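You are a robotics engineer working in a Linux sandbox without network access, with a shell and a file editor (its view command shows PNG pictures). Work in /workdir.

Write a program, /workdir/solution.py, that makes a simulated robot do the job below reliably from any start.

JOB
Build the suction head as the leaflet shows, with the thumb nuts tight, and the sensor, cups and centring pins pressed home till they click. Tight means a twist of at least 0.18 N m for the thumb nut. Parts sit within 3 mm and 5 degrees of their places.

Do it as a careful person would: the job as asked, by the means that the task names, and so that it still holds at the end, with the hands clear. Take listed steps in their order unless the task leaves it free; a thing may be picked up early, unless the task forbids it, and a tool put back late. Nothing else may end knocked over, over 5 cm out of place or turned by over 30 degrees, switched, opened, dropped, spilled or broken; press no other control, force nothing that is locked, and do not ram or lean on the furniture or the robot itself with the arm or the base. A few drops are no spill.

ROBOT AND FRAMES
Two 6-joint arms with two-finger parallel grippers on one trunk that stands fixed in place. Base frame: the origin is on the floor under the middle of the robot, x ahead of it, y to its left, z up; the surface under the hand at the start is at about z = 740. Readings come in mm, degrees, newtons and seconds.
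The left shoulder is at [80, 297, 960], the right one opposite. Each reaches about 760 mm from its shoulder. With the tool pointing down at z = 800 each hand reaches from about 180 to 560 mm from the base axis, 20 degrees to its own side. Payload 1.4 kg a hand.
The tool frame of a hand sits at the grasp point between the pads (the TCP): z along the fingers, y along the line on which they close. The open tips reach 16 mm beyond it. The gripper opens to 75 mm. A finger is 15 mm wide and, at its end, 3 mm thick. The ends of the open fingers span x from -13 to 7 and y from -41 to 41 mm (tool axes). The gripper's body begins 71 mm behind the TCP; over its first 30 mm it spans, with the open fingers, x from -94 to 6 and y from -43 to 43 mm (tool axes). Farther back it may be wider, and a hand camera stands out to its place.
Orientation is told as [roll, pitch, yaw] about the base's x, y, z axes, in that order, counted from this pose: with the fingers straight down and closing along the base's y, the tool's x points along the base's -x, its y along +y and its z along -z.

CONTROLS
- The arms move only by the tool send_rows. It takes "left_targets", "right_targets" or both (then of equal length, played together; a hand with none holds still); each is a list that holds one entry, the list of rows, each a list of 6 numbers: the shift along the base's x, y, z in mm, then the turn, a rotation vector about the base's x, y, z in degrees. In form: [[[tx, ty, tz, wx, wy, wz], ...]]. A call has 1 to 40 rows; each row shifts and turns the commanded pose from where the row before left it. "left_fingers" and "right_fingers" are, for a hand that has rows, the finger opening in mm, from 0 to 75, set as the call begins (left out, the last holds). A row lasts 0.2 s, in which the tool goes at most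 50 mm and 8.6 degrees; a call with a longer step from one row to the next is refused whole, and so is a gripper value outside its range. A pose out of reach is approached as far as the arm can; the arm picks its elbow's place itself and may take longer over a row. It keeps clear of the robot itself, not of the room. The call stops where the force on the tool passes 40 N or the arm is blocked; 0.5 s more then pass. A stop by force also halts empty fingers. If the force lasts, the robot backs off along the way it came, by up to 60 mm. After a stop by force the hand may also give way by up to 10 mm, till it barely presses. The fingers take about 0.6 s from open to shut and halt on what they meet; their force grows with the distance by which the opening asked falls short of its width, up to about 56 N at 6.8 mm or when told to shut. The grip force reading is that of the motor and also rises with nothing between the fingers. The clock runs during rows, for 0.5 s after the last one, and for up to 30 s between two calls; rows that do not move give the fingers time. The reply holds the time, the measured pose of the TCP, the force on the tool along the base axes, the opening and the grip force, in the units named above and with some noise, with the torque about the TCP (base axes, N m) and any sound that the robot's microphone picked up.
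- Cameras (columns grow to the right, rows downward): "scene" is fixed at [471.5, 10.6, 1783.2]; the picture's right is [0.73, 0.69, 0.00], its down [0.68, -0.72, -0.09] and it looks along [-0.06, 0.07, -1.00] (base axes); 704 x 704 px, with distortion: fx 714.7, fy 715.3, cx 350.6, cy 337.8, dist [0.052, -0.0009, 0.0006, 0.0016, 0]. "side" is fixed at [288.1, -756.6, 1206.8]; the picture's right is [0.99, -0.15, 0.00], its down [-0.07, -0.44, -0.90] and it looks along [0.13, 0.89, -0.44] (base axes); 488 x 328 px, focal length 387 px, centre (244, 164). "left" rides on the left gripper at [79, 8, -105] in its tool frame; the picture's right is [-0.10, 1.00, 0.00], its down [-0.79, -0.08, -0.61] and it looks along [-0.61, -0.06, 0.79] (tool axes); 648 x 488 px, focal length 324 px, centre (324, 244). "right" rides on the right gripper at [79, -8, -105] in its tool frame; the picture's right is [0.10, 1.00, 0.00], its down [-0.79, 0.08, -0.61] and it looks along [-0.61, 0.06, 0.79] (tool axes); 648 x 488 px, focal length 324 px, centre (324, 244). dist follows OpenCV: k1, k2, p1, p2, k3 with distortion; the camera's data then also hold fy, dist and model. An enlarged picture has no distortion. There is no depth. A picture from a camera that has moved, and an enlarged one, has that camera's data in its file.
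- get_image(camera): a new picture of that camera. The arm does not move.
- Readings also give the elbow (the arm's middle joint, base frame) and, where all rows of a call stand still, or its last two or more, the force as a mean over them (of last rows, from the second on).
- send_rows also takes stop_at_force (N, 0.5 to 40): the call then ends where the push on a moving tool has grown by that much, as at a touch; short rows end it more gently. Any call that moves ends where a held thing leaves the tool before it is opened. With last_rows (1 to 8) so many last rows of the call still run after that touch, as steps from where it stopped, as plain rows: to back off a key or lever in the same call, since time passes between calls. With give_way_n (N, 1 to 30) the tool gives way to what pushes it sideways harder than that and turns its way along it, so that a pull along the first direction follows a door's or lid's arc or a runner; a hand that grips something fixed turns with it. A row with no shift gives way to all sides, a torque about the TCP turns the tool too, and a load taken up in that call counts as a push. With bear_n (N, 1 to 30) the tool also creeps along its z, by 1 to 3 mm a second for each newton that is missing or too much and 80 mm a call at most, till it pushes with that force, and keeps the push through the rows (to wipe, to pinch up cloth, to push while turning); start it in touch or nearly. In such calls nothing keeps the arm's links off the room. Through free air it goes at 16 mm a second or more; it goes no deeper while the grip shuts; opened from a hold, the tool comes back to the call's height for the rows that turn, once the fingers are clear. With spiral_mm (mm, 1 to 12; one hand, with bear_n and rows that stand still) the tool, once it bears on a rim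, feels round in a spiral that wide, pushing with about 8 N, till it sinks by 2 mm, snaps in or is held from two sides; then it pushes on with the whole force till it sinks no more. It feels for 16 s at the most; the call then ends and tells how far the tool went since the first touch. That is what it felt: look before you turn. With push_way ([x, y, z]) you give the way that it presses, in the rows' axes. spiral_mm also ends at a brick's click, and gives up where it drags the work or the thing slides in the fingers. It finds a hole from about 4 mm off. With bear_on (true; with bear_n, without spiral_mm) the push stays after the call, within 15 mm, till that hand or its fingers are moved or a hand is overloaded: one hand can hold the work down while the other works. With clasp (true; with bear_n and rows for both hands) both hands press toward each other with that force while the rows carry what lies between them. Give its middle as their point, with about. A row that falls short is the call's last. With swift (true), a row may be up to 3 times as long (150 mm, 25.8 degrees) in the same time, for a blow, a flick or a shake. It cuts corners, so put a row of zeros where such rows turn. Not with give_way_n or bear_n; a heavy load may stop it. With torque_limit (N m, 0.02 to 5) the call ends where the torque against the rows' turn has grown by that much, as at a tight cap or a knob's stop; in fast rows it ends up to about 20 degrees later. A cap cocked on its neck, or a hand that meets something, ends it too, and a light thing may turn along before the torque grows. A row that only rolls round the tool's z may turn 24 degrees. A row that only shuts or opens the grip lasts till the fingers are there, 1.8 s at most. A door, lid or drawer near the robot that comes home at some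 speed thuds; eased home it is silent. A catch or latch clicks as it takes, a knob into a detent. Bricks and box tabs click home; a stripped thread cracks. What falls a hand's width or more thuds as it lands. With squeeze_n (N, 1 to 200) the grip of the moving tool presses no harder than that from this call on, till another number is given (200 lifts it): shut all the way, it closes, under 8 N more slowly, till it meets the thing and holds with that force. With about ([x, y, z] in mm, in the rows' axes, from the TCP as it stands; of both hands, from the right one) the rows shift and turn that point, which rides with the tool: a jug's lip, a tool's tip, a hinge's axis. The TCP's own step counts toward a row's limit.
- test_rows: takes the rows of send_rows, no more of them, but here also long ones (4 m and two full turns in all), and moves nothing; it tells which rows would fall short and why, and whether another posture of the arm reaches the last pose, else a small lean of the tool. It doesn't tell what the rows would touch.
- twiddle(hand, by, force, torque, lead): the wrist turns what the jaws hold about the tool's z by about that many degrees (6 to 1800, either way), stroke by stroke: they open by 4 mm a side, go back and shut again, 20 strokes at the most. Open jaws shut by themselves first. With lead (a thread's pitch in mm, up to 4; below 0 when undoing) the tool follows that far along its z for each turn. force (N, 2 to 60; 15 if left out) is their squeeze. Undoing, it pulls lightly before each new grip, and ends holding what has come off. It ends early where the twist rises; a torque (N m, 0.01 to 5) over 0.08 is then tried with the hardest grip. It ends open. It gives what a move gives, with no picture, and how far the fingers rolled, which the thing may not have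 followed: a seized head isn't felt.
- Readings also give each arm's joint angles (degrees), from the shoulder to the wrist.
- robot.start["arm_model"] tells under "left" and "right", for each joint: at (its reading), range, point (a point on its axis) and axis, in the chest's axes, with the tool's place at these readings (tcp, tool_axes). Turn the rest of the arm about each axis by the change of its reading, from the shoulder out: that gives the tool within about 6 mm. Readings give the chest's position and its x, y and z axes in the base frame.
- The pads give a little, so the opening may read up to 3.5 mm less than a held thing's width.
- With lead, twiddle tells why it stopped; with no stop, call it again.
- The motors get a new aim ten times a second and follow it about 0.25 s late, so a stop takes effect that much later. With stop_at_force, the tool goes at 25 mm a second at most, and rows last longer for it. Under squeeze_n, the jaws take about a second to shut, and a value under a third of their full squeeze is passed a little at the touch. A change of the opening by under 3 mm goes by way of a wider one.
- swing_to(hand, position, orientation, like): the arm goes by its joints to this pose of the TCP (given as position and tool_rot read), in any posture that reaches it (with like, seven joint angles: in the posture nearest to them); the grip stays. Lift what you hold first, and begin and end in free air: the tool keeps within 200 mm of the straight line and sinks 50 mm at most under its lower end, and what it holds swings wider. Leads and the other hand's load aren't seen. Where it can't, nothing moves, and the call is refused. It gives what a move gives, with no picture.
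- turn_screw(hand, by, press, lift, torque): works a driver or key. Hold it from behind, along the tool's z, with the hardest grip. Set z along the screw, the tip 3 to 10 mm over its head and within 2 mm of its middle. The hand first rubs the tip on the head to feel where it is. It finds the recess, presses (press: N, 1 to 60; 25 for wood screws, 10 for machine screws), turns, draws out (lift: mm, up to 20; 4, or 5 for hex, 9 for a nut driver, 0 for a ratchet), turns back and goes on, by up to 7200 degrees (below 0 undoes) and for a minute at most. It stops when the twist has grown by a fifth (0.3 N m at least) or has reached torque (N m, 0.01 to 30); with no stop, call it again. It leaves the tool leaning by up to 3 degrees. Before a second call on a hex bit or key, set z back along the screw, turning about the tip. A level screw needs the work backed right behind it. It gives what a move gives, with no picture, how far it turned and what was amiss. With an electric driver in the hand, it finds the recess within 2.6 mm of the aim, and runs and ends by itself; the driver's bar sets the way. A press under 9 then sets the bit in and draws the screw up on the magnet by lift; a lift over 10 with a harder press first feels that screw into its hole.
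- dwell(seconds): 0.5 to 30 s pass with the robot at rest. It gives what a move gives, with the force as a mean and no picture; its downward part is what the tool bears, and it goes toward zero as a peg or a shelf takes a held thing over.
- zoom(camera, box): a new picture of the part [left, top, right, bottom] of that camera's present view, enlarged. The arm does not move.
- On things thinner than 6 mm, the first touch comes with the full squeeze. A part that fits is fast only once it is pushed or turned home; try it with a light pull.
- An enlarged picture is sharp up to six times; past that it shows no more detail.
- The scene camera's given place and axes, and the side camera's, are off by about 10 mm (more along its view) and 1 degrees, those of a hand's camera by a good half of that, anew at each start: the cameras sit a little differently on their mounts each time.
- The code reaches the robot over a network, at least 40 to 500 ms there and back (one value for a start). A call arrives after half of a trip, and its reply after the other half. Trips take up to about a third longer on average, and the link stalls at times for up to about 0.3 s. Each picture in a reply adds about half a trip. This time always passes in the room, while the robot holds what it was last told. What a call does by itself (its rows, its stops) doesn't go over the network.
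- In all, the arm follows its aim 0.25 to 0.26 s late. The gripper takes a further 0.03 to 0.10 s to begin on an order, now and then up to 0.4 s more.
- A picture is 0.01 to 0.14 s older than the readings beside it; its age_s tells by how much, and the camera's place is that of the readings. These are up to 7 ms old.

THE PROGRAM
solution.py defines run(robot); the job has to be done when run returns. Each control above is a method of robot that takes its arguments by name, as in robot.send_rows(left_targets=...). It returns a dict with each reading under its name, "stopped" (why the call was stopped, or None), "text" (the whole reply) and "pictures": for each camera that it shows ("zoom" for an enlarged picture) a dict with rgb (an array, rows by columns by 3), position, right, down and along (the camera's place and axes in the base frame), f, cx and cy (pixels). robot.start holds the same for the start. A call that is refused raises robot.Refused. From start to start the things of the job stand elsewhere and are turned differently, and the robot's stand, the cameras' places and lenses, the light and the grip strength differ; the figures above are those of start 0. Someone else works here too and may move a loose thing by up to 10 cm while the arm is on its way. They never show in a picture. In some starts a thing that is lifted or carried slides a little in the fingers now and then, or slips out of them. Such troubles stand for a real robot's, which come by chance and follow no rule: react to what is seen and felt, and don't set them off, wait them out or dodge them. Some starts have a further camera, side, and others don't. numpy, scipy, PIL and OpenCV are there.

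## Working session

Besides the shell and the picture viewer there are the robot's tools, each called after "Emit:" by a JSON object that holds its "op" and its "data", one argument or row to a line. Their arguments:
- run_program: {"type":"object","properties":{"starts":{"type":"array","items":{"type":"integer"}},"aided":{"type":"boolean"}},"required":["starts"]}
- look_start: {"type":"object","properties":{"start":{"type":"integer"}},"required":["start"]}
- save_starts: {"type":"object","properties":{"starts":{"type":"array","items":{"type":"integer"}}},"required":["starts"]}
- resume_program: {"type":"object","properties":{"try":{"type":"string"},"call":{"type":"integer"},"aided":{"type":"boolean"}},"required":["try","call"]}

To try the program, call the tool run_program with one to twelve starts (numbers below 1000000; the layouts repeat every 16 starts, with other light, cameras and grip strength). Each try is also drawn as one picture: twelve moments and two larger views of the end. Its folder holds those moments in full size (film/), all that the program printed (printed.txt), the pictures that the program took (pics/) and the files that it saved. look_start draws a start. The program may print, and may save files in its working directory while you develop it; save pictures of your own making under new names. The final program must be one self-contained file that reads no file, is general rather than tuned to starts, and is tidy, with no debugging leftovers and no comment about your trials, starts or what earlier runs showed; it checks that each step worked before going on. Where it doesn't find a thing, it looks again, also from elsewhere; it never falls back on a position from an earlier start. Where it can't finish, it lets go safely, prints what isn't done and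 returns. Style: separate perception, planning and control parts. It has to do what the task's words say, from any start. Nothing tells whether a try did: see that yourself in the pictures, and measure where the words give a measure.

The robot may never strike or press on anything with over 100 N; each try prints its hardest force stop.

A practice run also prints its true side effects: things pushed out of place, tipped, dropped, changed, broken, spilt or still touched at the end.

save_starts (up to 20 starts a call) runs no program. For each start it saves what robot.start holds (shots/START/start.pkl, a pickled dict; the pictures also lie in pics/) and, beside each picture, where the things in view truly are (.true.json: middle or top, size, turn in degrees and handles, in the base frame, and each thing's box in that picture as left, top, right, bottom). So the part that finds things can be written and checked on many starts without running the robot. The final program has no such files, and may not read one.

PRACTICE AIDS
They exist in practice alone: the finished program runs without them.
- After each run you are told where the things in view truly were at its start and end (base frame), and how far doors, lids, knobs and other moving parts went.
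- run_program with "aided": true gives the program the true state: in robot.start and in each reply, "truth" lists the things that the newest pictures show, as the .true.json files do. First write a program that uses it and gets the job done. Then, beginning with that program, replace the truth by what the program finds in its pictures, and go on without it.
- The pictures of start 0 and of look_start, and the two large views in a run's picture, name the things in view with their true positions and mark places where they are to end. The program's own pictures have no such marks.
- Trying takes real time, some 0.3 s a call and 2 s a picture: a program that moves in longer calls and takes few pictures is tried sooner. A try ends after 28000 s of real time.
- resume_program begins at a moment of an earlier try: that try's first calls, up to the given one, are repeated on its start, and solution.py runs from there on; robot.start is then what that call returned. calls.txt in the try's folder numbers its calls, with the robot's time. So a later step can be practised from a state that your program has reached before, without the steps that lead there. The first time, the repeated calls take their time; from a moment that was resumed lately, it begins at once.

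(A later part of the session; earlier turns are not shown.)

View /workdir/v/sc0.png

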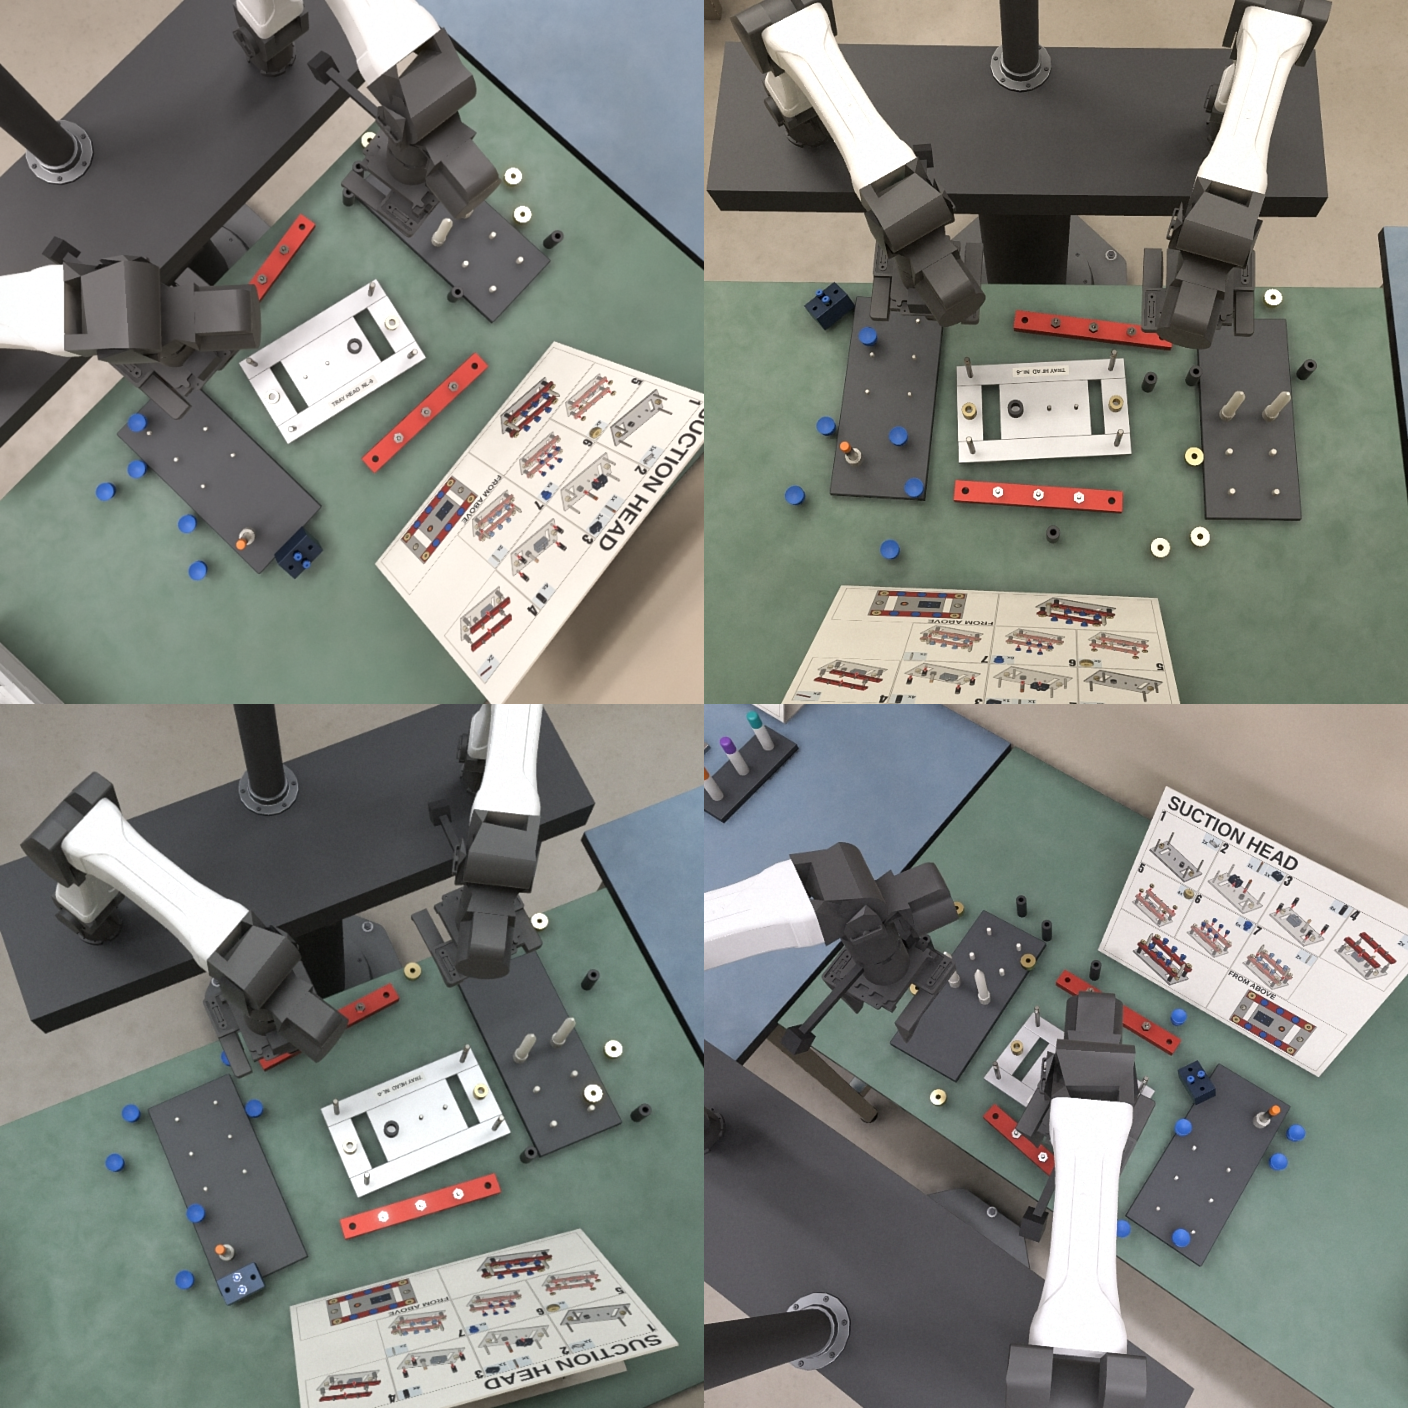

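View /workdir/v/sc1.png

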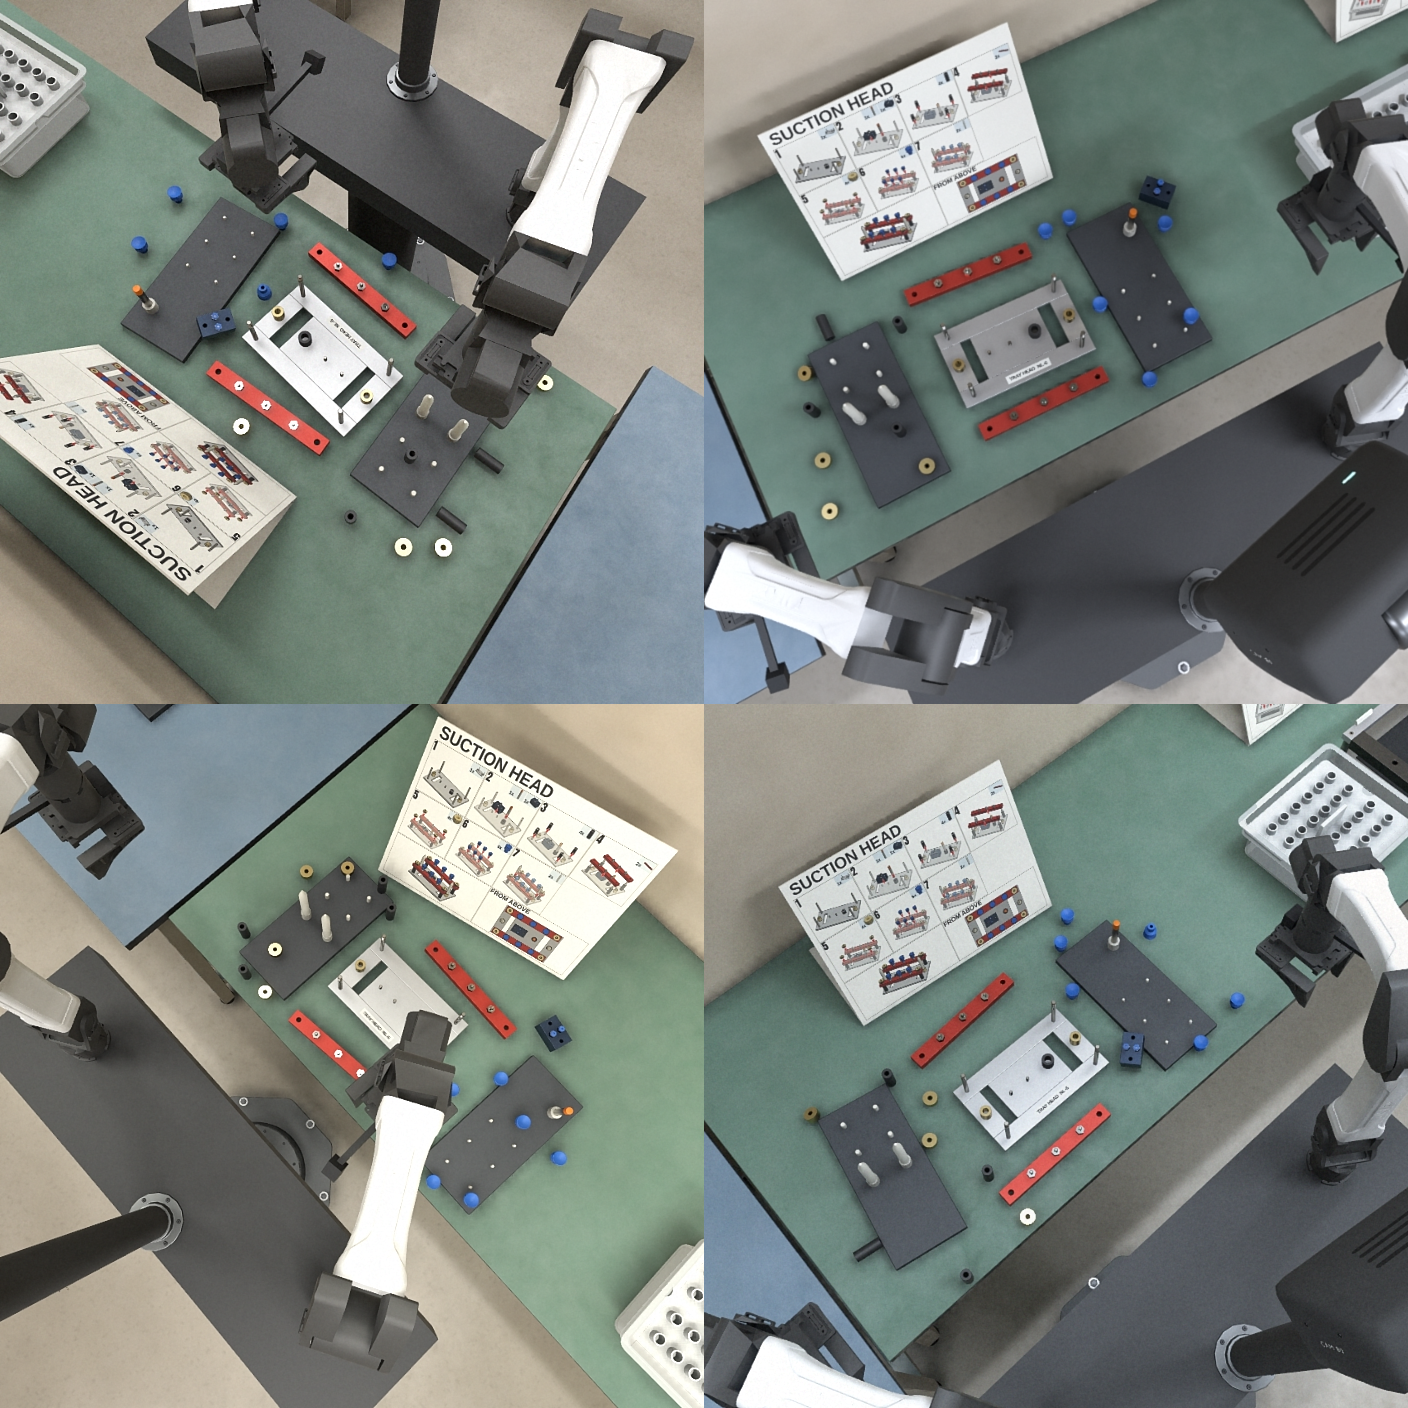

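View /workdir/v/sc2.png

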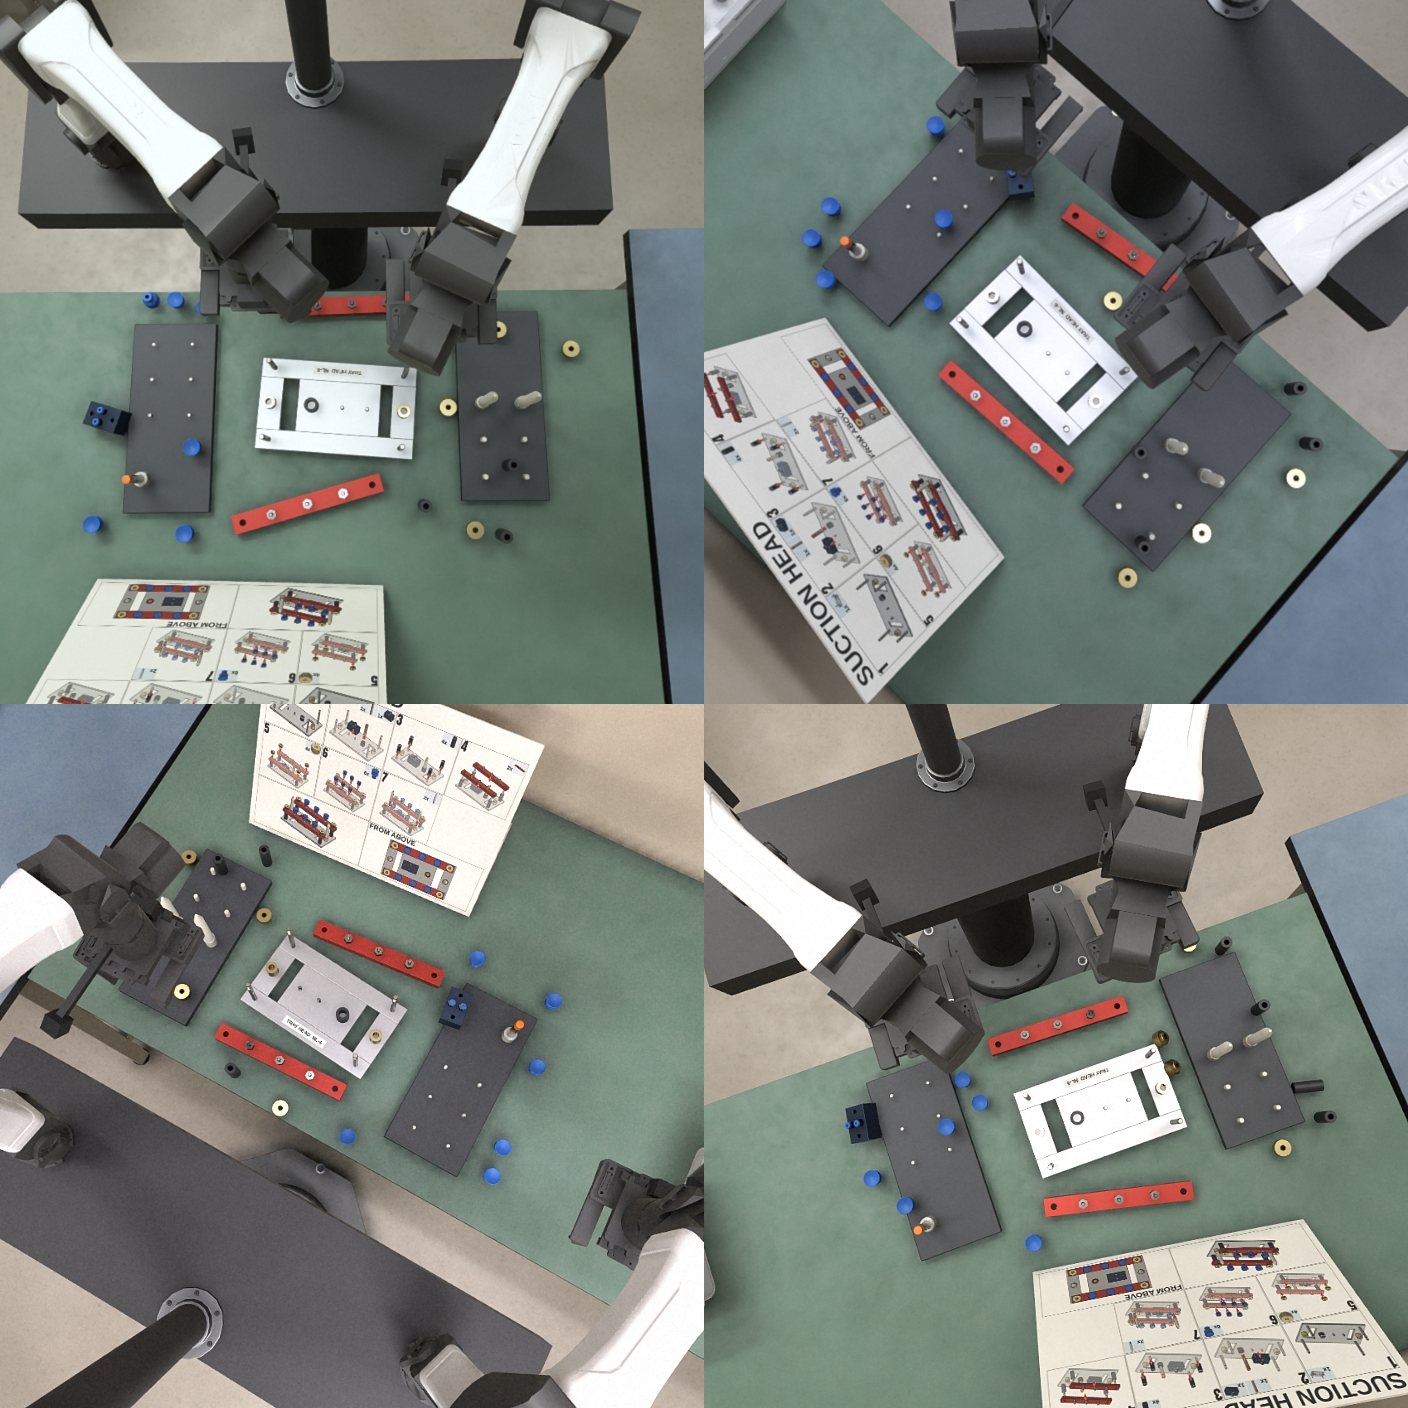

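View /workdir/v/sc3.png

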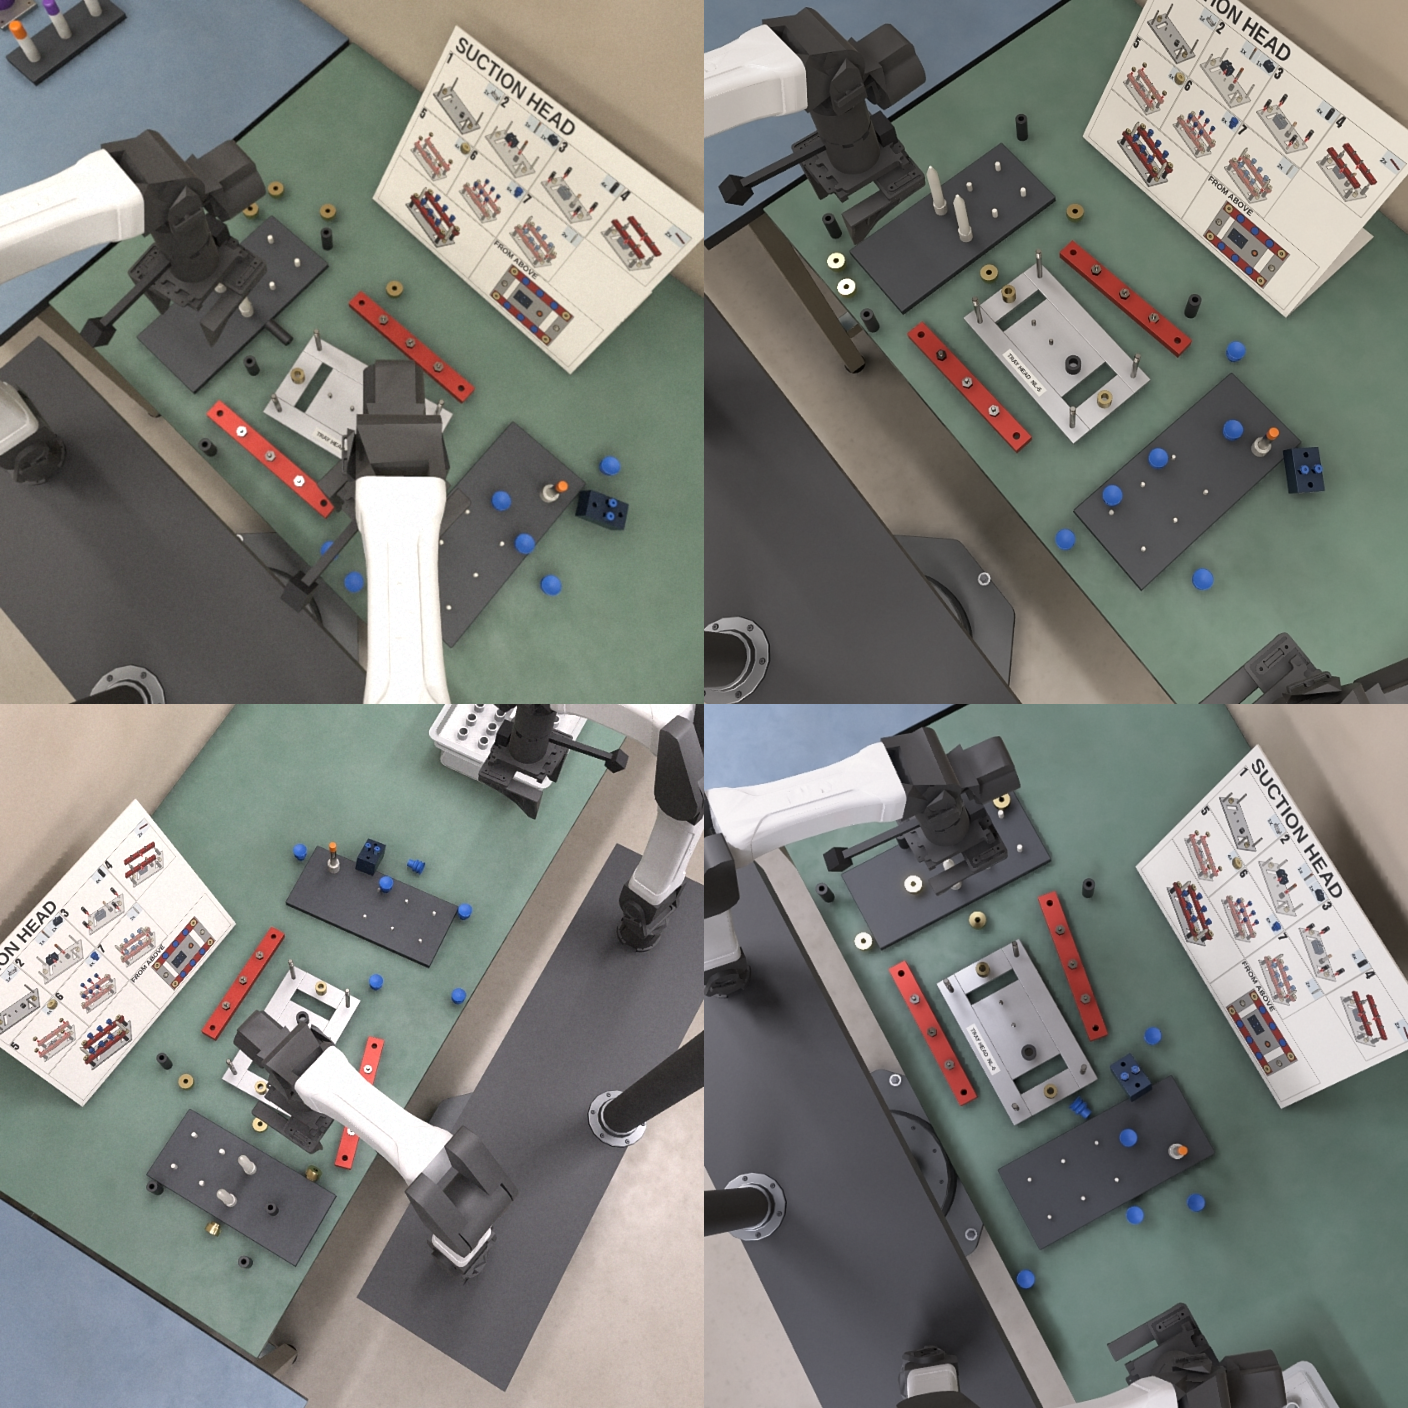

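View /workdir/v/leaf4.png

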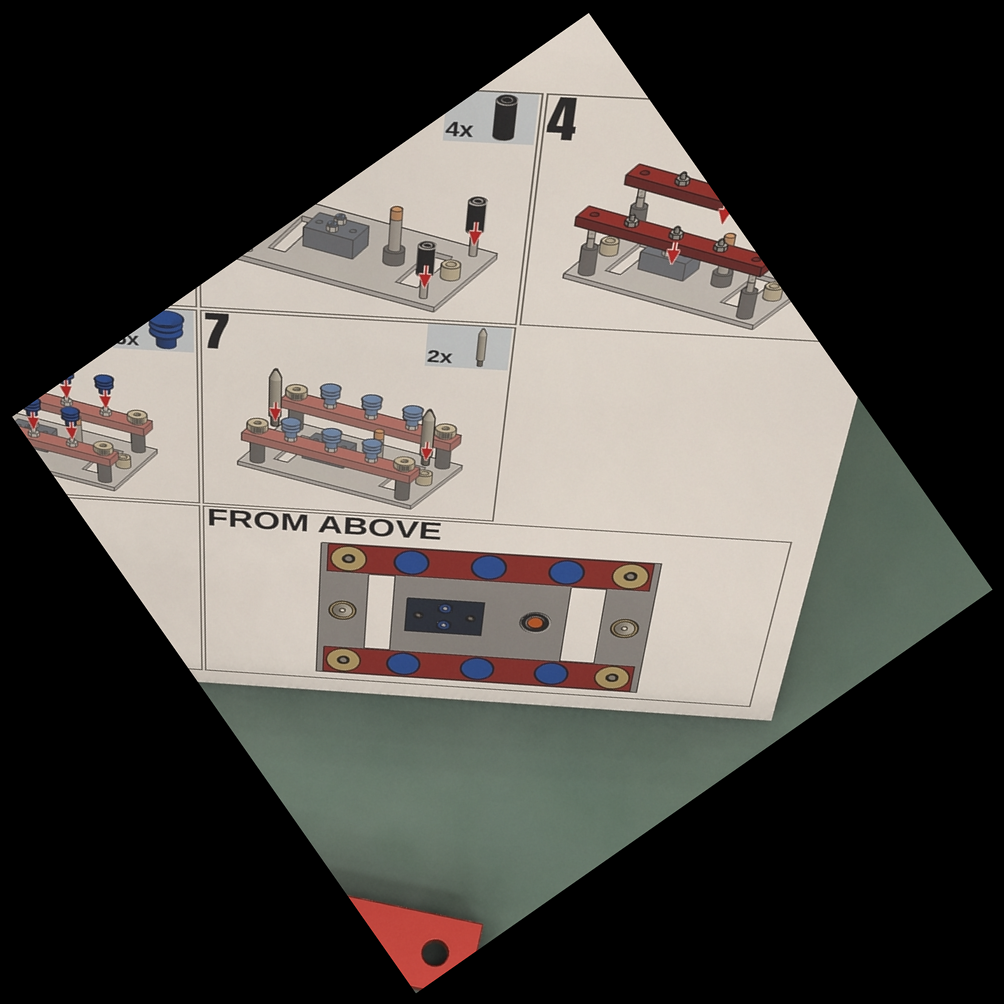

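```bash
cd /workdir && cat > /tmp/a.py <<'EOF'
import json, glob
for i in range(16):
    th={}
    for f in glob.glob(f'shots/{i}/pics/*.true.json'):
        for t in json.load(open(f))['things']:
            th[(t['name'],tuple(t['centre']))]=t
    print('==',i,len(th))
    by={}
    for (n,c),t in sorted(th.items()):
        by.setdefault(n,[]).append(t)
    for n,ts in by.items():
        print('  ',n[-7:], ' | '.join('%d,%d,%d'%tuple(t['centre'])+(f" y{t['yaw']:.0f}" if t['tilt'] or n in('cup rail','suction head frame','vacuum block') else '')+(f" T{t['tilt']}" if t['tilt'] else '') for t in ts))
EOF
python3 /tmp/a.py
```

```text
== 0 16
   up rail 252,70,756 y-82 | 561,93,756 y86
    sleeve 242,287,762 | 258,249,762 | 475,250,762 | 525,411,762
   ion cup 259,-98,754 | 315,-251,754 | 421,-256,754
   d frame 410,54,785 y75
   umb nut 220,336,748 | 350,358,760 | 416,445,748 | 466,411,748
    sensor 495,-210,793
   m block 566,-177,766 y88 T23
== 1 16
   up rail 325,109,756 y83 | 567,32,756 y-93
    sleeve 386,410,762 | 397,250,762 | 407,187,762 | 620,52,762
   ion cup 347,-211,766 | 474,-262,754 | 491,-160,766
   d frame 446,37,785 y-87
   umb nut 274,372,748 | 511,247,748 | 620,250,748 | 635,196,748
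    sensor 517,-221,793
   m block 294,-274,766 y-47 T21
== 2 16
   up rail 297,-48,756 y-84 | 594,-27,756 y84
    sleeve 278,180,762 | 384,340,762 | 587,142,762 | 593,316,762
   ion cup 372,-405,754 | 485,-321,766 | 562,-367,754
   d frame 479,15,785 y-90
   umb nut 266,103,748 | 267,314,748 | 492,326,748 | 542,265,760
    sensor 551,-301,793
   m block 598,-297,772 y94
== 3 16
   up rail 307,-109,756 y-97 | 580,-75,756 y-90
    sleeve 498,259,762 | 618,-6,762 | 635,104,762 | 650,168,762
   ion cup 284,-265,754 | 501,-411,754 | 556,-413,754
   d frame 428,-78,785 y-91
   umb nut 294,84,748 | 426,227,748 | 567,97,760 | 586,264,748
    sensor 545,-360,793
   m block 541,-245,769 y57 T16
== 4 16
   up rail 283,138,756 y-96 | 540,140,756 y92
    sleeve 397,470,748 y0 T90 | 469,370,774 | 506,473,748 y180 T90 | 595,350,762
   ion cup 215,147,754 | 266,-52,754 | 387,7,754 y-158 T180
   d frame 420,158,785 y-97
   umb nut 239,474,748 | 546,484,748 | 581,437,748 | 589,129,748
    sensor 525,-124,793
   m block 484,-12,769 y-31 T17
== 5 16
   up rail 340,67,756 y-92 | 606,78,756 y-94
    sleeve 405,299,774 | 505,412,762 | 572,223,762 | 632,338,748 y89 T90
   ion cup 291,-106,754 | 525,-270,754 | 611,-77,754
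   d frame 456,63,785 y-92
   umb nut 332,284,760 | 342,452,748 | 422,430,748 | 570,397,751 y6 T21
    sensor 545,-210,793
   m block 586,-290,760 y-140
== 6 16
   up rail 360,11,756 y-84 | 631,-66,756 y-93
    sleeve 336,247,762 | 389,310,762 | 622,146,762 | 644,194,774
   ion cup 355,-339,766 | 468,-180,754 | 518,-306,766
   d frame 507,4,785 y-89
   umb nut 339,194,748 | 407,240,760 | 560,321,748 | 620,267,760
    sensor 576,-335,793
   m block 682,-233,760 y-103
== 7 16
   up rail 371,-17,756 y-89 | 665,-57,756 y95
    sleeve 314,222,762 | 418,92,762 | 454,313,748 y171 T90 | 659,112,762
   ion cup 348,-336,755 | 363,-445,754 | 573,-237,754
   d frame 500,-75,785 y-90
   umb nut 322,89,748 | 528,128,748 | 586,81,748 | 695,248,751 y33 T23
    sensor 595,-360,793
   m block 418,-237,768 y131 T13
== 8 16
   up rail 277,54,756 y92 | 582,-12,756 y-74
    sleeve 302,204,762 | 526,288,774 | 584,161,762 | 626,275,762
   ion cup 266,-267,754 y-165 T180 | 283,-177,754 | 609,-328,754
   d frame 439,30,785 y-94
   umb nut 321,280,760 | 349,392,748 | 439,201,748 | 619,235,748
    sensor 545,-260,793
   m block 454,-319,767 y73 T14
== 9 16
   up rail 287,129,756 y97 | 580,154,756 y-89
    sleeve 278,418,762 | 321,482,762 | 487,316,774 | 576,401,774
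   ion cup 338,-205,754 | 524,-234,754 | 604,-167,754 y-36 T1
   d frame 470,125,785 y-93
   umb nut 354,151,748 | 369,499,748 | 511,453,748 | 623,418,748
    sensor 545,-160,793
   m block 313,-65,772 y50
== 10 16
   up rail 330,94,756 y-88 | 569,43,756 y-85
    sleeve 279,151,762 | 450,435,762 | 571,349,774 | 626,294,762
   ion cup 378,-279,754 | 518,-271,754 | 635,-107,754
   d frame 447,79,785 y-95
   umb nut 264,55,748 | 351,290,760 | 534,244,748 | 563,411,748
    sensor 545,-210,793
   m block 541,-114,772 y-172
== 11 16
   up rail 372,30,756 y-92 | 659,26,756 y-103
    sleeve 343,322,762 | 457,335,774 | 596,365,748 y-14 T90 | 647,366,762
   ion cup 467,-186,766 | 557,-281,766 | 675,-118,754
   d frame 522,46,785 y-90
   umb nut 319,273,748 | 448,178,755 y-85 T136 | 498,178,755 y-161 T134 | 670,290,748
    sensor 595,-260,793
   m block 416,-311,766 y173 T26
== 12 16
   up rail 267,107,756 y93 | 530,75,756 y-90
    sleeve 215,180,762 | 342,223,762 | 410,236,748 y0 T90 | 570,288,762
   ion cup 227,-94,754 | 402,-283,754 | 582,-247,754
   d frame 399,61,785 y-78
   umb nut 527,420,748 | 582,154,748 | 582,417,748 | 610,325,748
    sensor 495,-210,793
   m block 527,-276,766 y-65 T13
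== 13 16
   up rail 358,112,756 y-88 | 610,71,756 y-85
    sleeve 312,273,762 | 359,432,762 | 669,-7,762 | 681,383,762
   ion cup 402,-132,766 | 479,-135,766 | 579,-171,766
   d frame 484,74,785 y-90
   umb nut 318,341,748 | 331,385,748 | 487,225,748 | 648,220,748
    sensor 595,-210,793
   m block 614,-268,767 y54 T12
== 14 16
   up rail 320,159,756 y-74 | 607,79,756 y-89
    sleeve 341,478,762 | 348,388,774 | 531,457,762 | 641,272,762
   ion cup 404,-38,754 | 461,-277,752 y102 T88 | 656,-188,754
   d frame 477,125,785 y-88
   umb nut 323,304,752 y-172 T61 | 415,461,752 y-178 T90 | 443,279,748 | 592,282,748
    sensor 587,-195,793
   m block 538,-246,768 y-82 T18
== 15 16
   up rail 266,112,756 y-90 | 495,102,756 y81
    sleeve 223,371,762 | 362,386,774 | 516,419,762 | 570,191,762
   ion cup 404,-91,752 y-159 T88 | 442,-160,766 | 483,-286,754
   d frame 375,55,785 y-89
   umb nut 239,281,748 | 344,319,760 | 403,229,748 | 520,371,760
    sensor 495,-210,793
   m block 489,-85,767 y94 T15
```

```bash
cd /workdir && cat > solution.py <<'EOF'
import numpy as np, pickle, time, os, sys
from scipy.spatial.transform import Rotation as Rot
R0=np.diag([-1.,1,-1])
def run(robot):
    print(os.getcwd(), os.listdir('.'), os.path.exists('/workdir/v'), os.cpu_count(), sys.version)
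    s = robot.start
    log=[]
    cmd={h:[np.array(s[h+'_position']),Rot.from_euler('xyz',s[h+'_tool_rot'],degrees=True)] for h in ('left','right')}
    def go(h,p,e,f=None,show=False):
        p=np.array(p,float); R=Rot.from_euler('xyz',e,degrees=True)
        d=p-cmd[h][0]; w=(R*cmd[h][1].inv()).as_rotvec(degrees=True)
        n=int(max(np.linalg.norm(d)/30,np.linalg.norm(w)/6))+1
        rows=[list(np.r_[d,w]/n)]*n+[[0]*6]*2
        kw={h+'_targets':[rows]}
        if f is not None: kw[h+'_fingers']=f
        t=time.time()
        r=robot.send_rows(**kw)
        cmd[h]=[p,R]
        print(h,p,e,'->',r[h+'_position'],r[h+'_tool_rot'],r[h+'_wrist_force'],r['stopped'],list(r['pictures']),r['time_s'],round(time.time()-t,2))
        if show: print(r['text']); print(r.keys())
        return r
    def pic(h):
        t=time.time()
        r=robot.get_image(camera=h)
        print('pic',round(time.time()-t,2), r.keys())
        return r
    go('left',[200,450,960],[0,0,30],show=True)
    go('right',[200,-450,960],[0,0,-30])
    r=pic('scene'); print(r['text'])
    for box in [[230,265,440,475],[240,340,360,460],[320,270,440,390],[355,345,495,485],[230,490,347,607],[400,190,517,307],[470,150,587,267],[90,400,207,517]]:
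        robot.zoom(camera='scene',box=box)
    go('right',[300,-100,960],[0,0,30])
    for p,e in [([400,30,920],[0,0,45]),([400,30,880],[0,0,0]),([400,30,880],[0,0,90]),([430,30,900],[0,15,60]),([350,-60,880],[0,0,20]),([440,-60,880],[0,0,20])]:
        go('right',p,e)
        r=pic('right'); log.append(r)
    go('right',[440,-60,880],[0,0,20],f=0)
    r=pic('right')
    robot.zoom(camera='right',box=[250,150,400,263])
    go('right',[440,-60,880],[0,0,20],f=20)
    r=pic('right')
    robot.zoom(camera='right',box=[250,150,400,263])
    go('right',[440,-60,880],[0,0,20],f=50)
    r=pic('right')
    print(r['text'])
    print(robot.test_rows(right_targets=[[[200,0,0,0,0,0]]])['text'])
EOF
```

```text
(no output)
```

Emit:
{"op": "run_program", "data": {
  "starts": [0]
}}

```text
start 0: the program ran to its end; ended at 37 s after 33 calls; force stops 0; side effects: none; picture: runs/003_start0/film.png
truly, at the start (base frame, mm): suction head frame middle [410.0, 54.0, 785.0], turned 75.0 degrees; vacuum block middle [566.0, -177.0, 766.0], turned 88.0 degrees; spacer sleeve middle [525.0, 411.0, 762.0], turned -169.0 degrees; spacer sleeve middle [258.0, 249.0, 762.0], turned 111.0 degrees; spacer sleeve middle [475.0, 250.0, 762.0], turned 10.0 degrees; spacer sleeve middle [242.0, 287.0, 762.0], turned -161.0 degrees; cup rail middle [252.0, 70.0, 756.0], turned -82.0 degrees; cup rail middle [561.0, 93.0, 756.0], turned 86.0 degrees; tray sensor middle [495.0, -210.0, 793.0], turned 90.0 degrees; thumb nut middle [416.0, 445.0, 748.0], turned -91.0 degrees; thumb nut middle [350.0, 358.0, 760.0], turned 170.0 degrees; thumb nut middle [220.0, 336.0, 748.0], turned -50.0 degrees; thumb nut middle [466.0, 411.0, 748.0], turned -88.0 degrees; suction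 cup middle [421.0, -256.0, 754.0], turned -15.0 degrees; suction cup middle [315.0, -251.0, 754.0], turned 164.0 degrees; suction cup middle [259.0, -98.0, 754.0], turned 109.0 degrees
truly, at the end (base frame, mm): suction head frame middle [410.0, 54.0, 785.0], turned 75.0 degrees; vacuum block middle [566.0, -177.0, 766.0], turned 88.0 degrees; spacer sleeve middle [525.0, 411.0, 762.0], turned -169.0 degrees; spacer sleeve middle [258.0, 249.0, 762.0], turned 111.0 degrees; spacer sleeve middle [475.0, 250.0, 762.0], turned 10.0 degrees; spacer sleeve middle [242.0, 287.0, 762.0], turned -161.0 degrees; cup rail middle [252.0, 70.0, 756.0], turned -82.0 degrees; cup rail middle [561.0, 93.0, 756.0], turned 86.0 degrees; tray sensor middle [495.0, -210.0, 793.0], turned 90.0 degrees; thumb nut middle [416.0, 445.0, 748.0], turned -91.0 degrees; thumb nut middle [350.0, 358.0, 760.0], turned 170.0 degrees; thumb nut middle [220.0, 336.0, 748.0], turned -50.0 degrees; thumb nut middle [466.0, 411.0, 748.0], turned -88.0 degrees; suction cup middle [421.0, -256.0, 754.0], turned -15.0 degrees; suction cup middle [315.0, -251.0, 754.0], turned 164.0 degrees; suction cup middle [259.0, -98.0, 754.0], turned 109.0 degrees
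ce', 'left_mean force', 'left_ft_torque', 'left_opening', 'left_grip_force', 'left_joint angles', 'left_elbow', 'right_position', 'right_tool_rot', 'right_wrist_force', 'right_mean force', 'right_ft_torque', 'right_opening', 'right_grip_force', 'right_joint angles', 'right_elbow', "left joints allow a turn about the tool's z of", 'chest position', 'chest axes', 'pictures'])
right [ 200. -450.  960.] [0, 0, -30] -> [198.2, -446.1, 958.5] [-0.2, 0.6, -30.3] [-1.7, 3.0, -1.6] None [] 6.7 2.96
pic 2.33 dict_keys(['stopped', 'text', 'taken', 'pictures'])
taken
right [ 300. -100.  960.] [0, 0, 30] -> [299.8, -100.5, 960.7] [0.3, -0.2, 29.4] [-3.2, -3.1, -1.9] None [] 13.3 2.95
right [400.  30. 920.] [0, 0, 45] -> [376.1, 0.4, 930.9] [0.0, -0.8, 41.2] [-8.3, -8.1, -3.6] None [] 15.2 2.3
pic 1.1 dict_keys(['stopped', 'text', 'taken', 'pictures'])
right [400.  30. 880.] [0, 0, 0] -> [376.2, 1.9, 881.8] [-0.6, 0.6, -2.5] [4.9, 4.7, 0.7] None [] 18.3 2.27
pic 1.06 dict_keys(['stopped', 'text', 'taken', 'pictures'])
right [400.  30. 880.] [0, 0, 90] -> [378.6, 0.2, 883.0] [0.3, 0.5, 86.1] [5.3, 4.7, 0.4] None [] 22.7 3.97
pic 1.1 dict_keys(['stopped', 'text', 'taken', 'pictures'])
right [430.  30. 900.] [0, 15, 60] -> [384.7, 1.9, 895.3] [0.4, 3.8, 77.4] [-5.1, -6.1, -0.9] None [] 24.3 1.07
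pic 1.52 dict_keys(['stopped', 'text', 'taken', 'pictures'])
right [350. -60. 880.] [0, 0, 20] -> [306.3, -87.8, 870.9] [-3.8, -9.3, 37.8] [2.5, 2.7, 0.6] None [] 27.4 2.39
pic 1.24 dict_keys(['stopped', 'text', 'taken', 'pictures'])
right [440. -60. 880.] [0, 0, 20] -> [395.1, -90.1, 874.0] [-4.5, -10.4, 37.1] [-2.9, -2.8, -0.6] None [] 29.6 1.57
pic 1.69 dict_keys(['stopped', 'text', 'taken', 'pictures'])
right [440. -60. 880.] [0, 0, 20] -> [394.5, -90.9, 874.0] [-4.3, -10.2, 36.9] [-0.9, -0.8, -0.4] None [] 32.0 1.78
pic 1.1 dict_keys(['stopped', 'text', 'taken', 'pictures'])
right [440. -60. 880.] [0, 0, 20] -> [394.3, -90.5, 874.1] [-4.3, -10.2, 37.0] [0.3, -1.0, -0.4] None [] 34.2 1.26
pic 1.13 dict_keys(['stopped', 'text', 'taken', 'pictures'])
right [440. -60. 880.] [0, 0, 20] -> [394.5, -90.7, 874.1] [-4.4, -10.2, 37.0] [-1.9, -0.3, 0.1] None [] 36.5 1.84
pic 1.17 dict_keys(['stopped', 'text', 'taken', 'pictures'])
taken
right hand would fall short: row 1 (row 1: the arm can't take that pose from this posture; short by 67.0 mm and 0.0 degrees; no clear posture reaches the last pose from here; it does with the tool turned by [18.0, -24.0, 2.0] degrees about the base axes)
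```

```bash
cd /workdir; ls runs; cat runs/003*/printed.txt; cat runs/003*/calls.txt | cut -c1-200 | head -20; ls runs/003*/pics | grep png
```

```text
002_start0
003_start0
/workdir/runs/003_start0 ['.link', 'solution.py', 'printed.txt', 'pics'] True 2 3.13.15 (main, Aug  5 2026, 12:25:43) [GCC 15.3.0]
left [200. 450. 960.] [0, 0, 30] -> [196.7, 446.0, 957.7] [0.1, 0.5, 30.0] [-1.1, -2.3, -2.0] None [] 2.8 2.33
time_s: 2.8
left_position: [196.7, 446.0, 957.7]
left_tool_rot: [0.1, 0.5, 30.0]
left_wrist_force: [-1.1, -2.3, -2.0]
left_mean force: [-1.89, -2.34, -1.74]
left_ft_torque: [0.06, 0.02, -0.01]
left_opening: 74.9
left_grip_force: 0.0
left_joint angles: [-43.7, -5.8, 0.0, 115.3, 71.0, 90.2, -13.7]
left_elbow: [55.0, 295.1, 1222.9]
right_position: [266.2, -63.2, 1012.6]
right_tool_rot: [-0.1, -0.4, 0.3]
right_wrist_force: [0.3, 0.8, 0.2]
right_mean force: [-0.25, 0.36, 0.05]
right_ft_torque: [-0.01, -0.01, -0.03]
right_opening: 74.9
right_grip_force: 0.0
right_joint angles: [43.6, 16.4, 0.0, 78.2, 85.1, 90.4, 43.3]
right_elbow: [128.9, -234.9, 1212.9]
left joints allow a turn about the tool's z of: [110.0, -140.0]
chest position: [0.0, 0.0, 959.8]
chest axes: [[1.0, 0.0, 0.0], [0.0, 1.0, 0.0], [0.0, 0.0, 1.0]]
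dict_keys(['stopped', 'text', 'time_s', 'left_position', 'left_tool_rot', 'left_wrist_force', 'left_mean force', 'left_ft_torque', 'left_opening', 'left_grip_force', 'left_joint angles', 'left_elbow', 'right_position', 'right_tool_rot', 'right_wrist_force', 'right_mean force', 'right_ft_torque', 'right_opening', 'right_grip_force', 'right_joint angles', 'right_elbow', "left joints allow a turn about the tool's z of", 'chest position', 'chest axes', 'pictures'])
right [ 200. -450.  960.] [0, 0, -30] -> [198.2, -446.1, 958.5] [-0.2, 0.6, -30.3] [-1.7, 3.0, -1.6] None [] 6.7 2.96
pic 2.33 dict_keys(['stopped', 'text', 'taken', 'pictures'])
taken
right [ 300. -100.  960.] [0, 0, 30] -> [299.8, -100.5, 960.7] [0.3, -0.2, 29.4] [-3.2, -3.1, -1.9] None [] 13.3 2.95
right [400.  30. 920.] [0, 0, 45] -> [376.1, 0.4, 930.9] [0.0, -0.8, 41.2] [-8.3, -8.1, -3.6] None [] 15.2 2.3
pic 1.1 dict_keys(['stopped', 'text', 'taken', 'pictures'])
right [400.  30. 880.] [0, 0, 0] -> [376.2, 1.9, 881.8] [-0.6, 0.6, -2.5] [4.9, 4.7, 0.7] None [] 18.3 2.27
pic 1.06 dict_keys(['stopped', 'text', 'taken', 'pictures'])
right [400.  30. 880.] [0, 0, 90] -> [378.6, 0.2, 883.0] [0.3, 0.5, 86.1] [5.3, 4.7, 0.4] None [] 22.7 3.97
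pic 1.1 dict_keys(['stopped', 'text', 'taken', 'pictures'])
right [430.  30. 900.] [0, 15, 60] -> [384.7, 1.9, 895.3] [0.4, 3.8, 77.4] [-5.1, -6.1, -0.9] None [] 24.3 1.07
pic 1.52 dict_keys(['stopped', 'text', 'taken', 'pictures'])
right [350. -60. 880.] [0, 0, 20] -> [306.3, -87.8, 870.9] [-3.8, -9.3, 37.8] [2.5, 2.7, 0.6] None [] 27.4 2.39
pic 1.24 dict_keys(['stopped', 'text', 'taken', 'pictures'])
right [440. -60. 880.] [0, 0, 20] -> [395.1, -90.1, 874.0] [-4.5, -10.4, 37.1] [-2.9, -2.8, -0.6] None [] 29.6 1.57
pic 1.69 dict_keys(['stopped', 'text', 'taken', 'pictures'])
right [440. -60. 880.] [0, 0, 20] -> [394.5, -90.9, 874.0] [-4.3, -10.2, 36.9] [-0.9, -0.8, -0.4] None [] 32.0 1.78
pic 1.1 dict_keys(['stopped', 'text', 'taken', 'pictures'])
right [440. -60. 880.] [0, 0, 20] -> [394.3, -90.5, 874.1] [-4.3, -10.2, 37.0] [0.3, -1.0, -0.4] None [] 34.2 1.26
pic 1.13 dict_keys(['stopped', 'text', 'taken', 'pictures'])
right [440. -60. 880.] [0, 0, 20] -> [394.5, -90.7, 874.1] [-4.4, -10.2, 37.0] [-1.9, -0.3, 0.1] None [] 36.5 1.84
pic 1.17 dict_keys(['stopped', 'text', 'taken', 'pictures'])
taken
right hand would fall short: row 1 (row 1: the arm can't take that pose from this posture; short by 67.0 mm and 0.0 degrees; no clear posture reaches the last pose from here; it does with the tool turned by [18.0, -24.0, 2.0] degrees about the base axes)
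1 2.8 s send_rows
2 6.7 s send_rows
3 6.9 s get_image
4 7.2 s zoom
5 7.6 s zoom
6 7.9 s zoom
7 8.2 s zoom
8 8.5 s zoom
9 8.9 s zoom
10 9.2 s zoom
11 9.5 s zoom
12 13.3 s send_rows
13 15.2 s send_rows
14 15.5 s get_image
15 18.3 s send_rows
16 18.5 s get_image
17 22.7 s send_rows
18 22.9 s get_image
19 24.3 s send_rows
20 24.5 s get_image
000_left.png
000_right.png
000_scene.png
000_side.png
004_scene.png
005_zoom.png
006_zoom.png
007_zoom.png
008_zoom.png
009_zoom.png
010_zoom.png
011_zoom.png
012_zoom.png
016_right.png
018_right.png
021_right.png
024_right.png
026_right.png
029_right.png
031_right.png
032_zoom.png
034_right.png
035_zoom.png
038_right.png
```

```bash
cd /workdir && cat > mont.py <<'EOF'
import sys, cv2, numpy as np
def montage(files, out, cols=2, size=None, label=True):
    ims=[cv2.imread(f) if isinstance(f,str) else f for f in files]
    if size: ims=[cv2.resize(im,(size,int(size*im.shape[0]/im.shape[1])),interpolation=cv2.INTER_AREA) for im in ims]
    H=max(i.shape[0] for i in ims); W=max(i.shape[1] for i in ims)
    rows=(len(ims)+cols-1)//cols
    M=np.zeros((rows*H,cols*W,3),np.uint8)
    for k,im in enumerate(ims):
        im=im.copy()
        if label and isinstance(files[k],str): cv2.putText(im,files[k].split('/')[-1][:-4],(3,14),0,0.5,(0,255,255),1)
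        M[k//cols*H:k//cols*H+im.shape[0],k%cols*W:k%cols*W+im.shape[1]]=im
    cv2.imwrite(out,M)
if __name__=='__main__':
    montage(sys.argv[4:],sys.argv[1],int(sys.argv[2]),int(sys.argv[3]) or None)
EOF
P=runs/003_start0/pics; python3 mont.py v/a.png 2 0 $P/016_right.png $P/018_right.png $P/021_right.png $P/029_right.png $P/031_right.png $P/032_zoom.png; python3 mont.py v/b.png 2 600 $P/006_zoom.png $P/009_zoom.png $P/010_zoom.png $P/011_zoom.png
```

```text
(no output)
```

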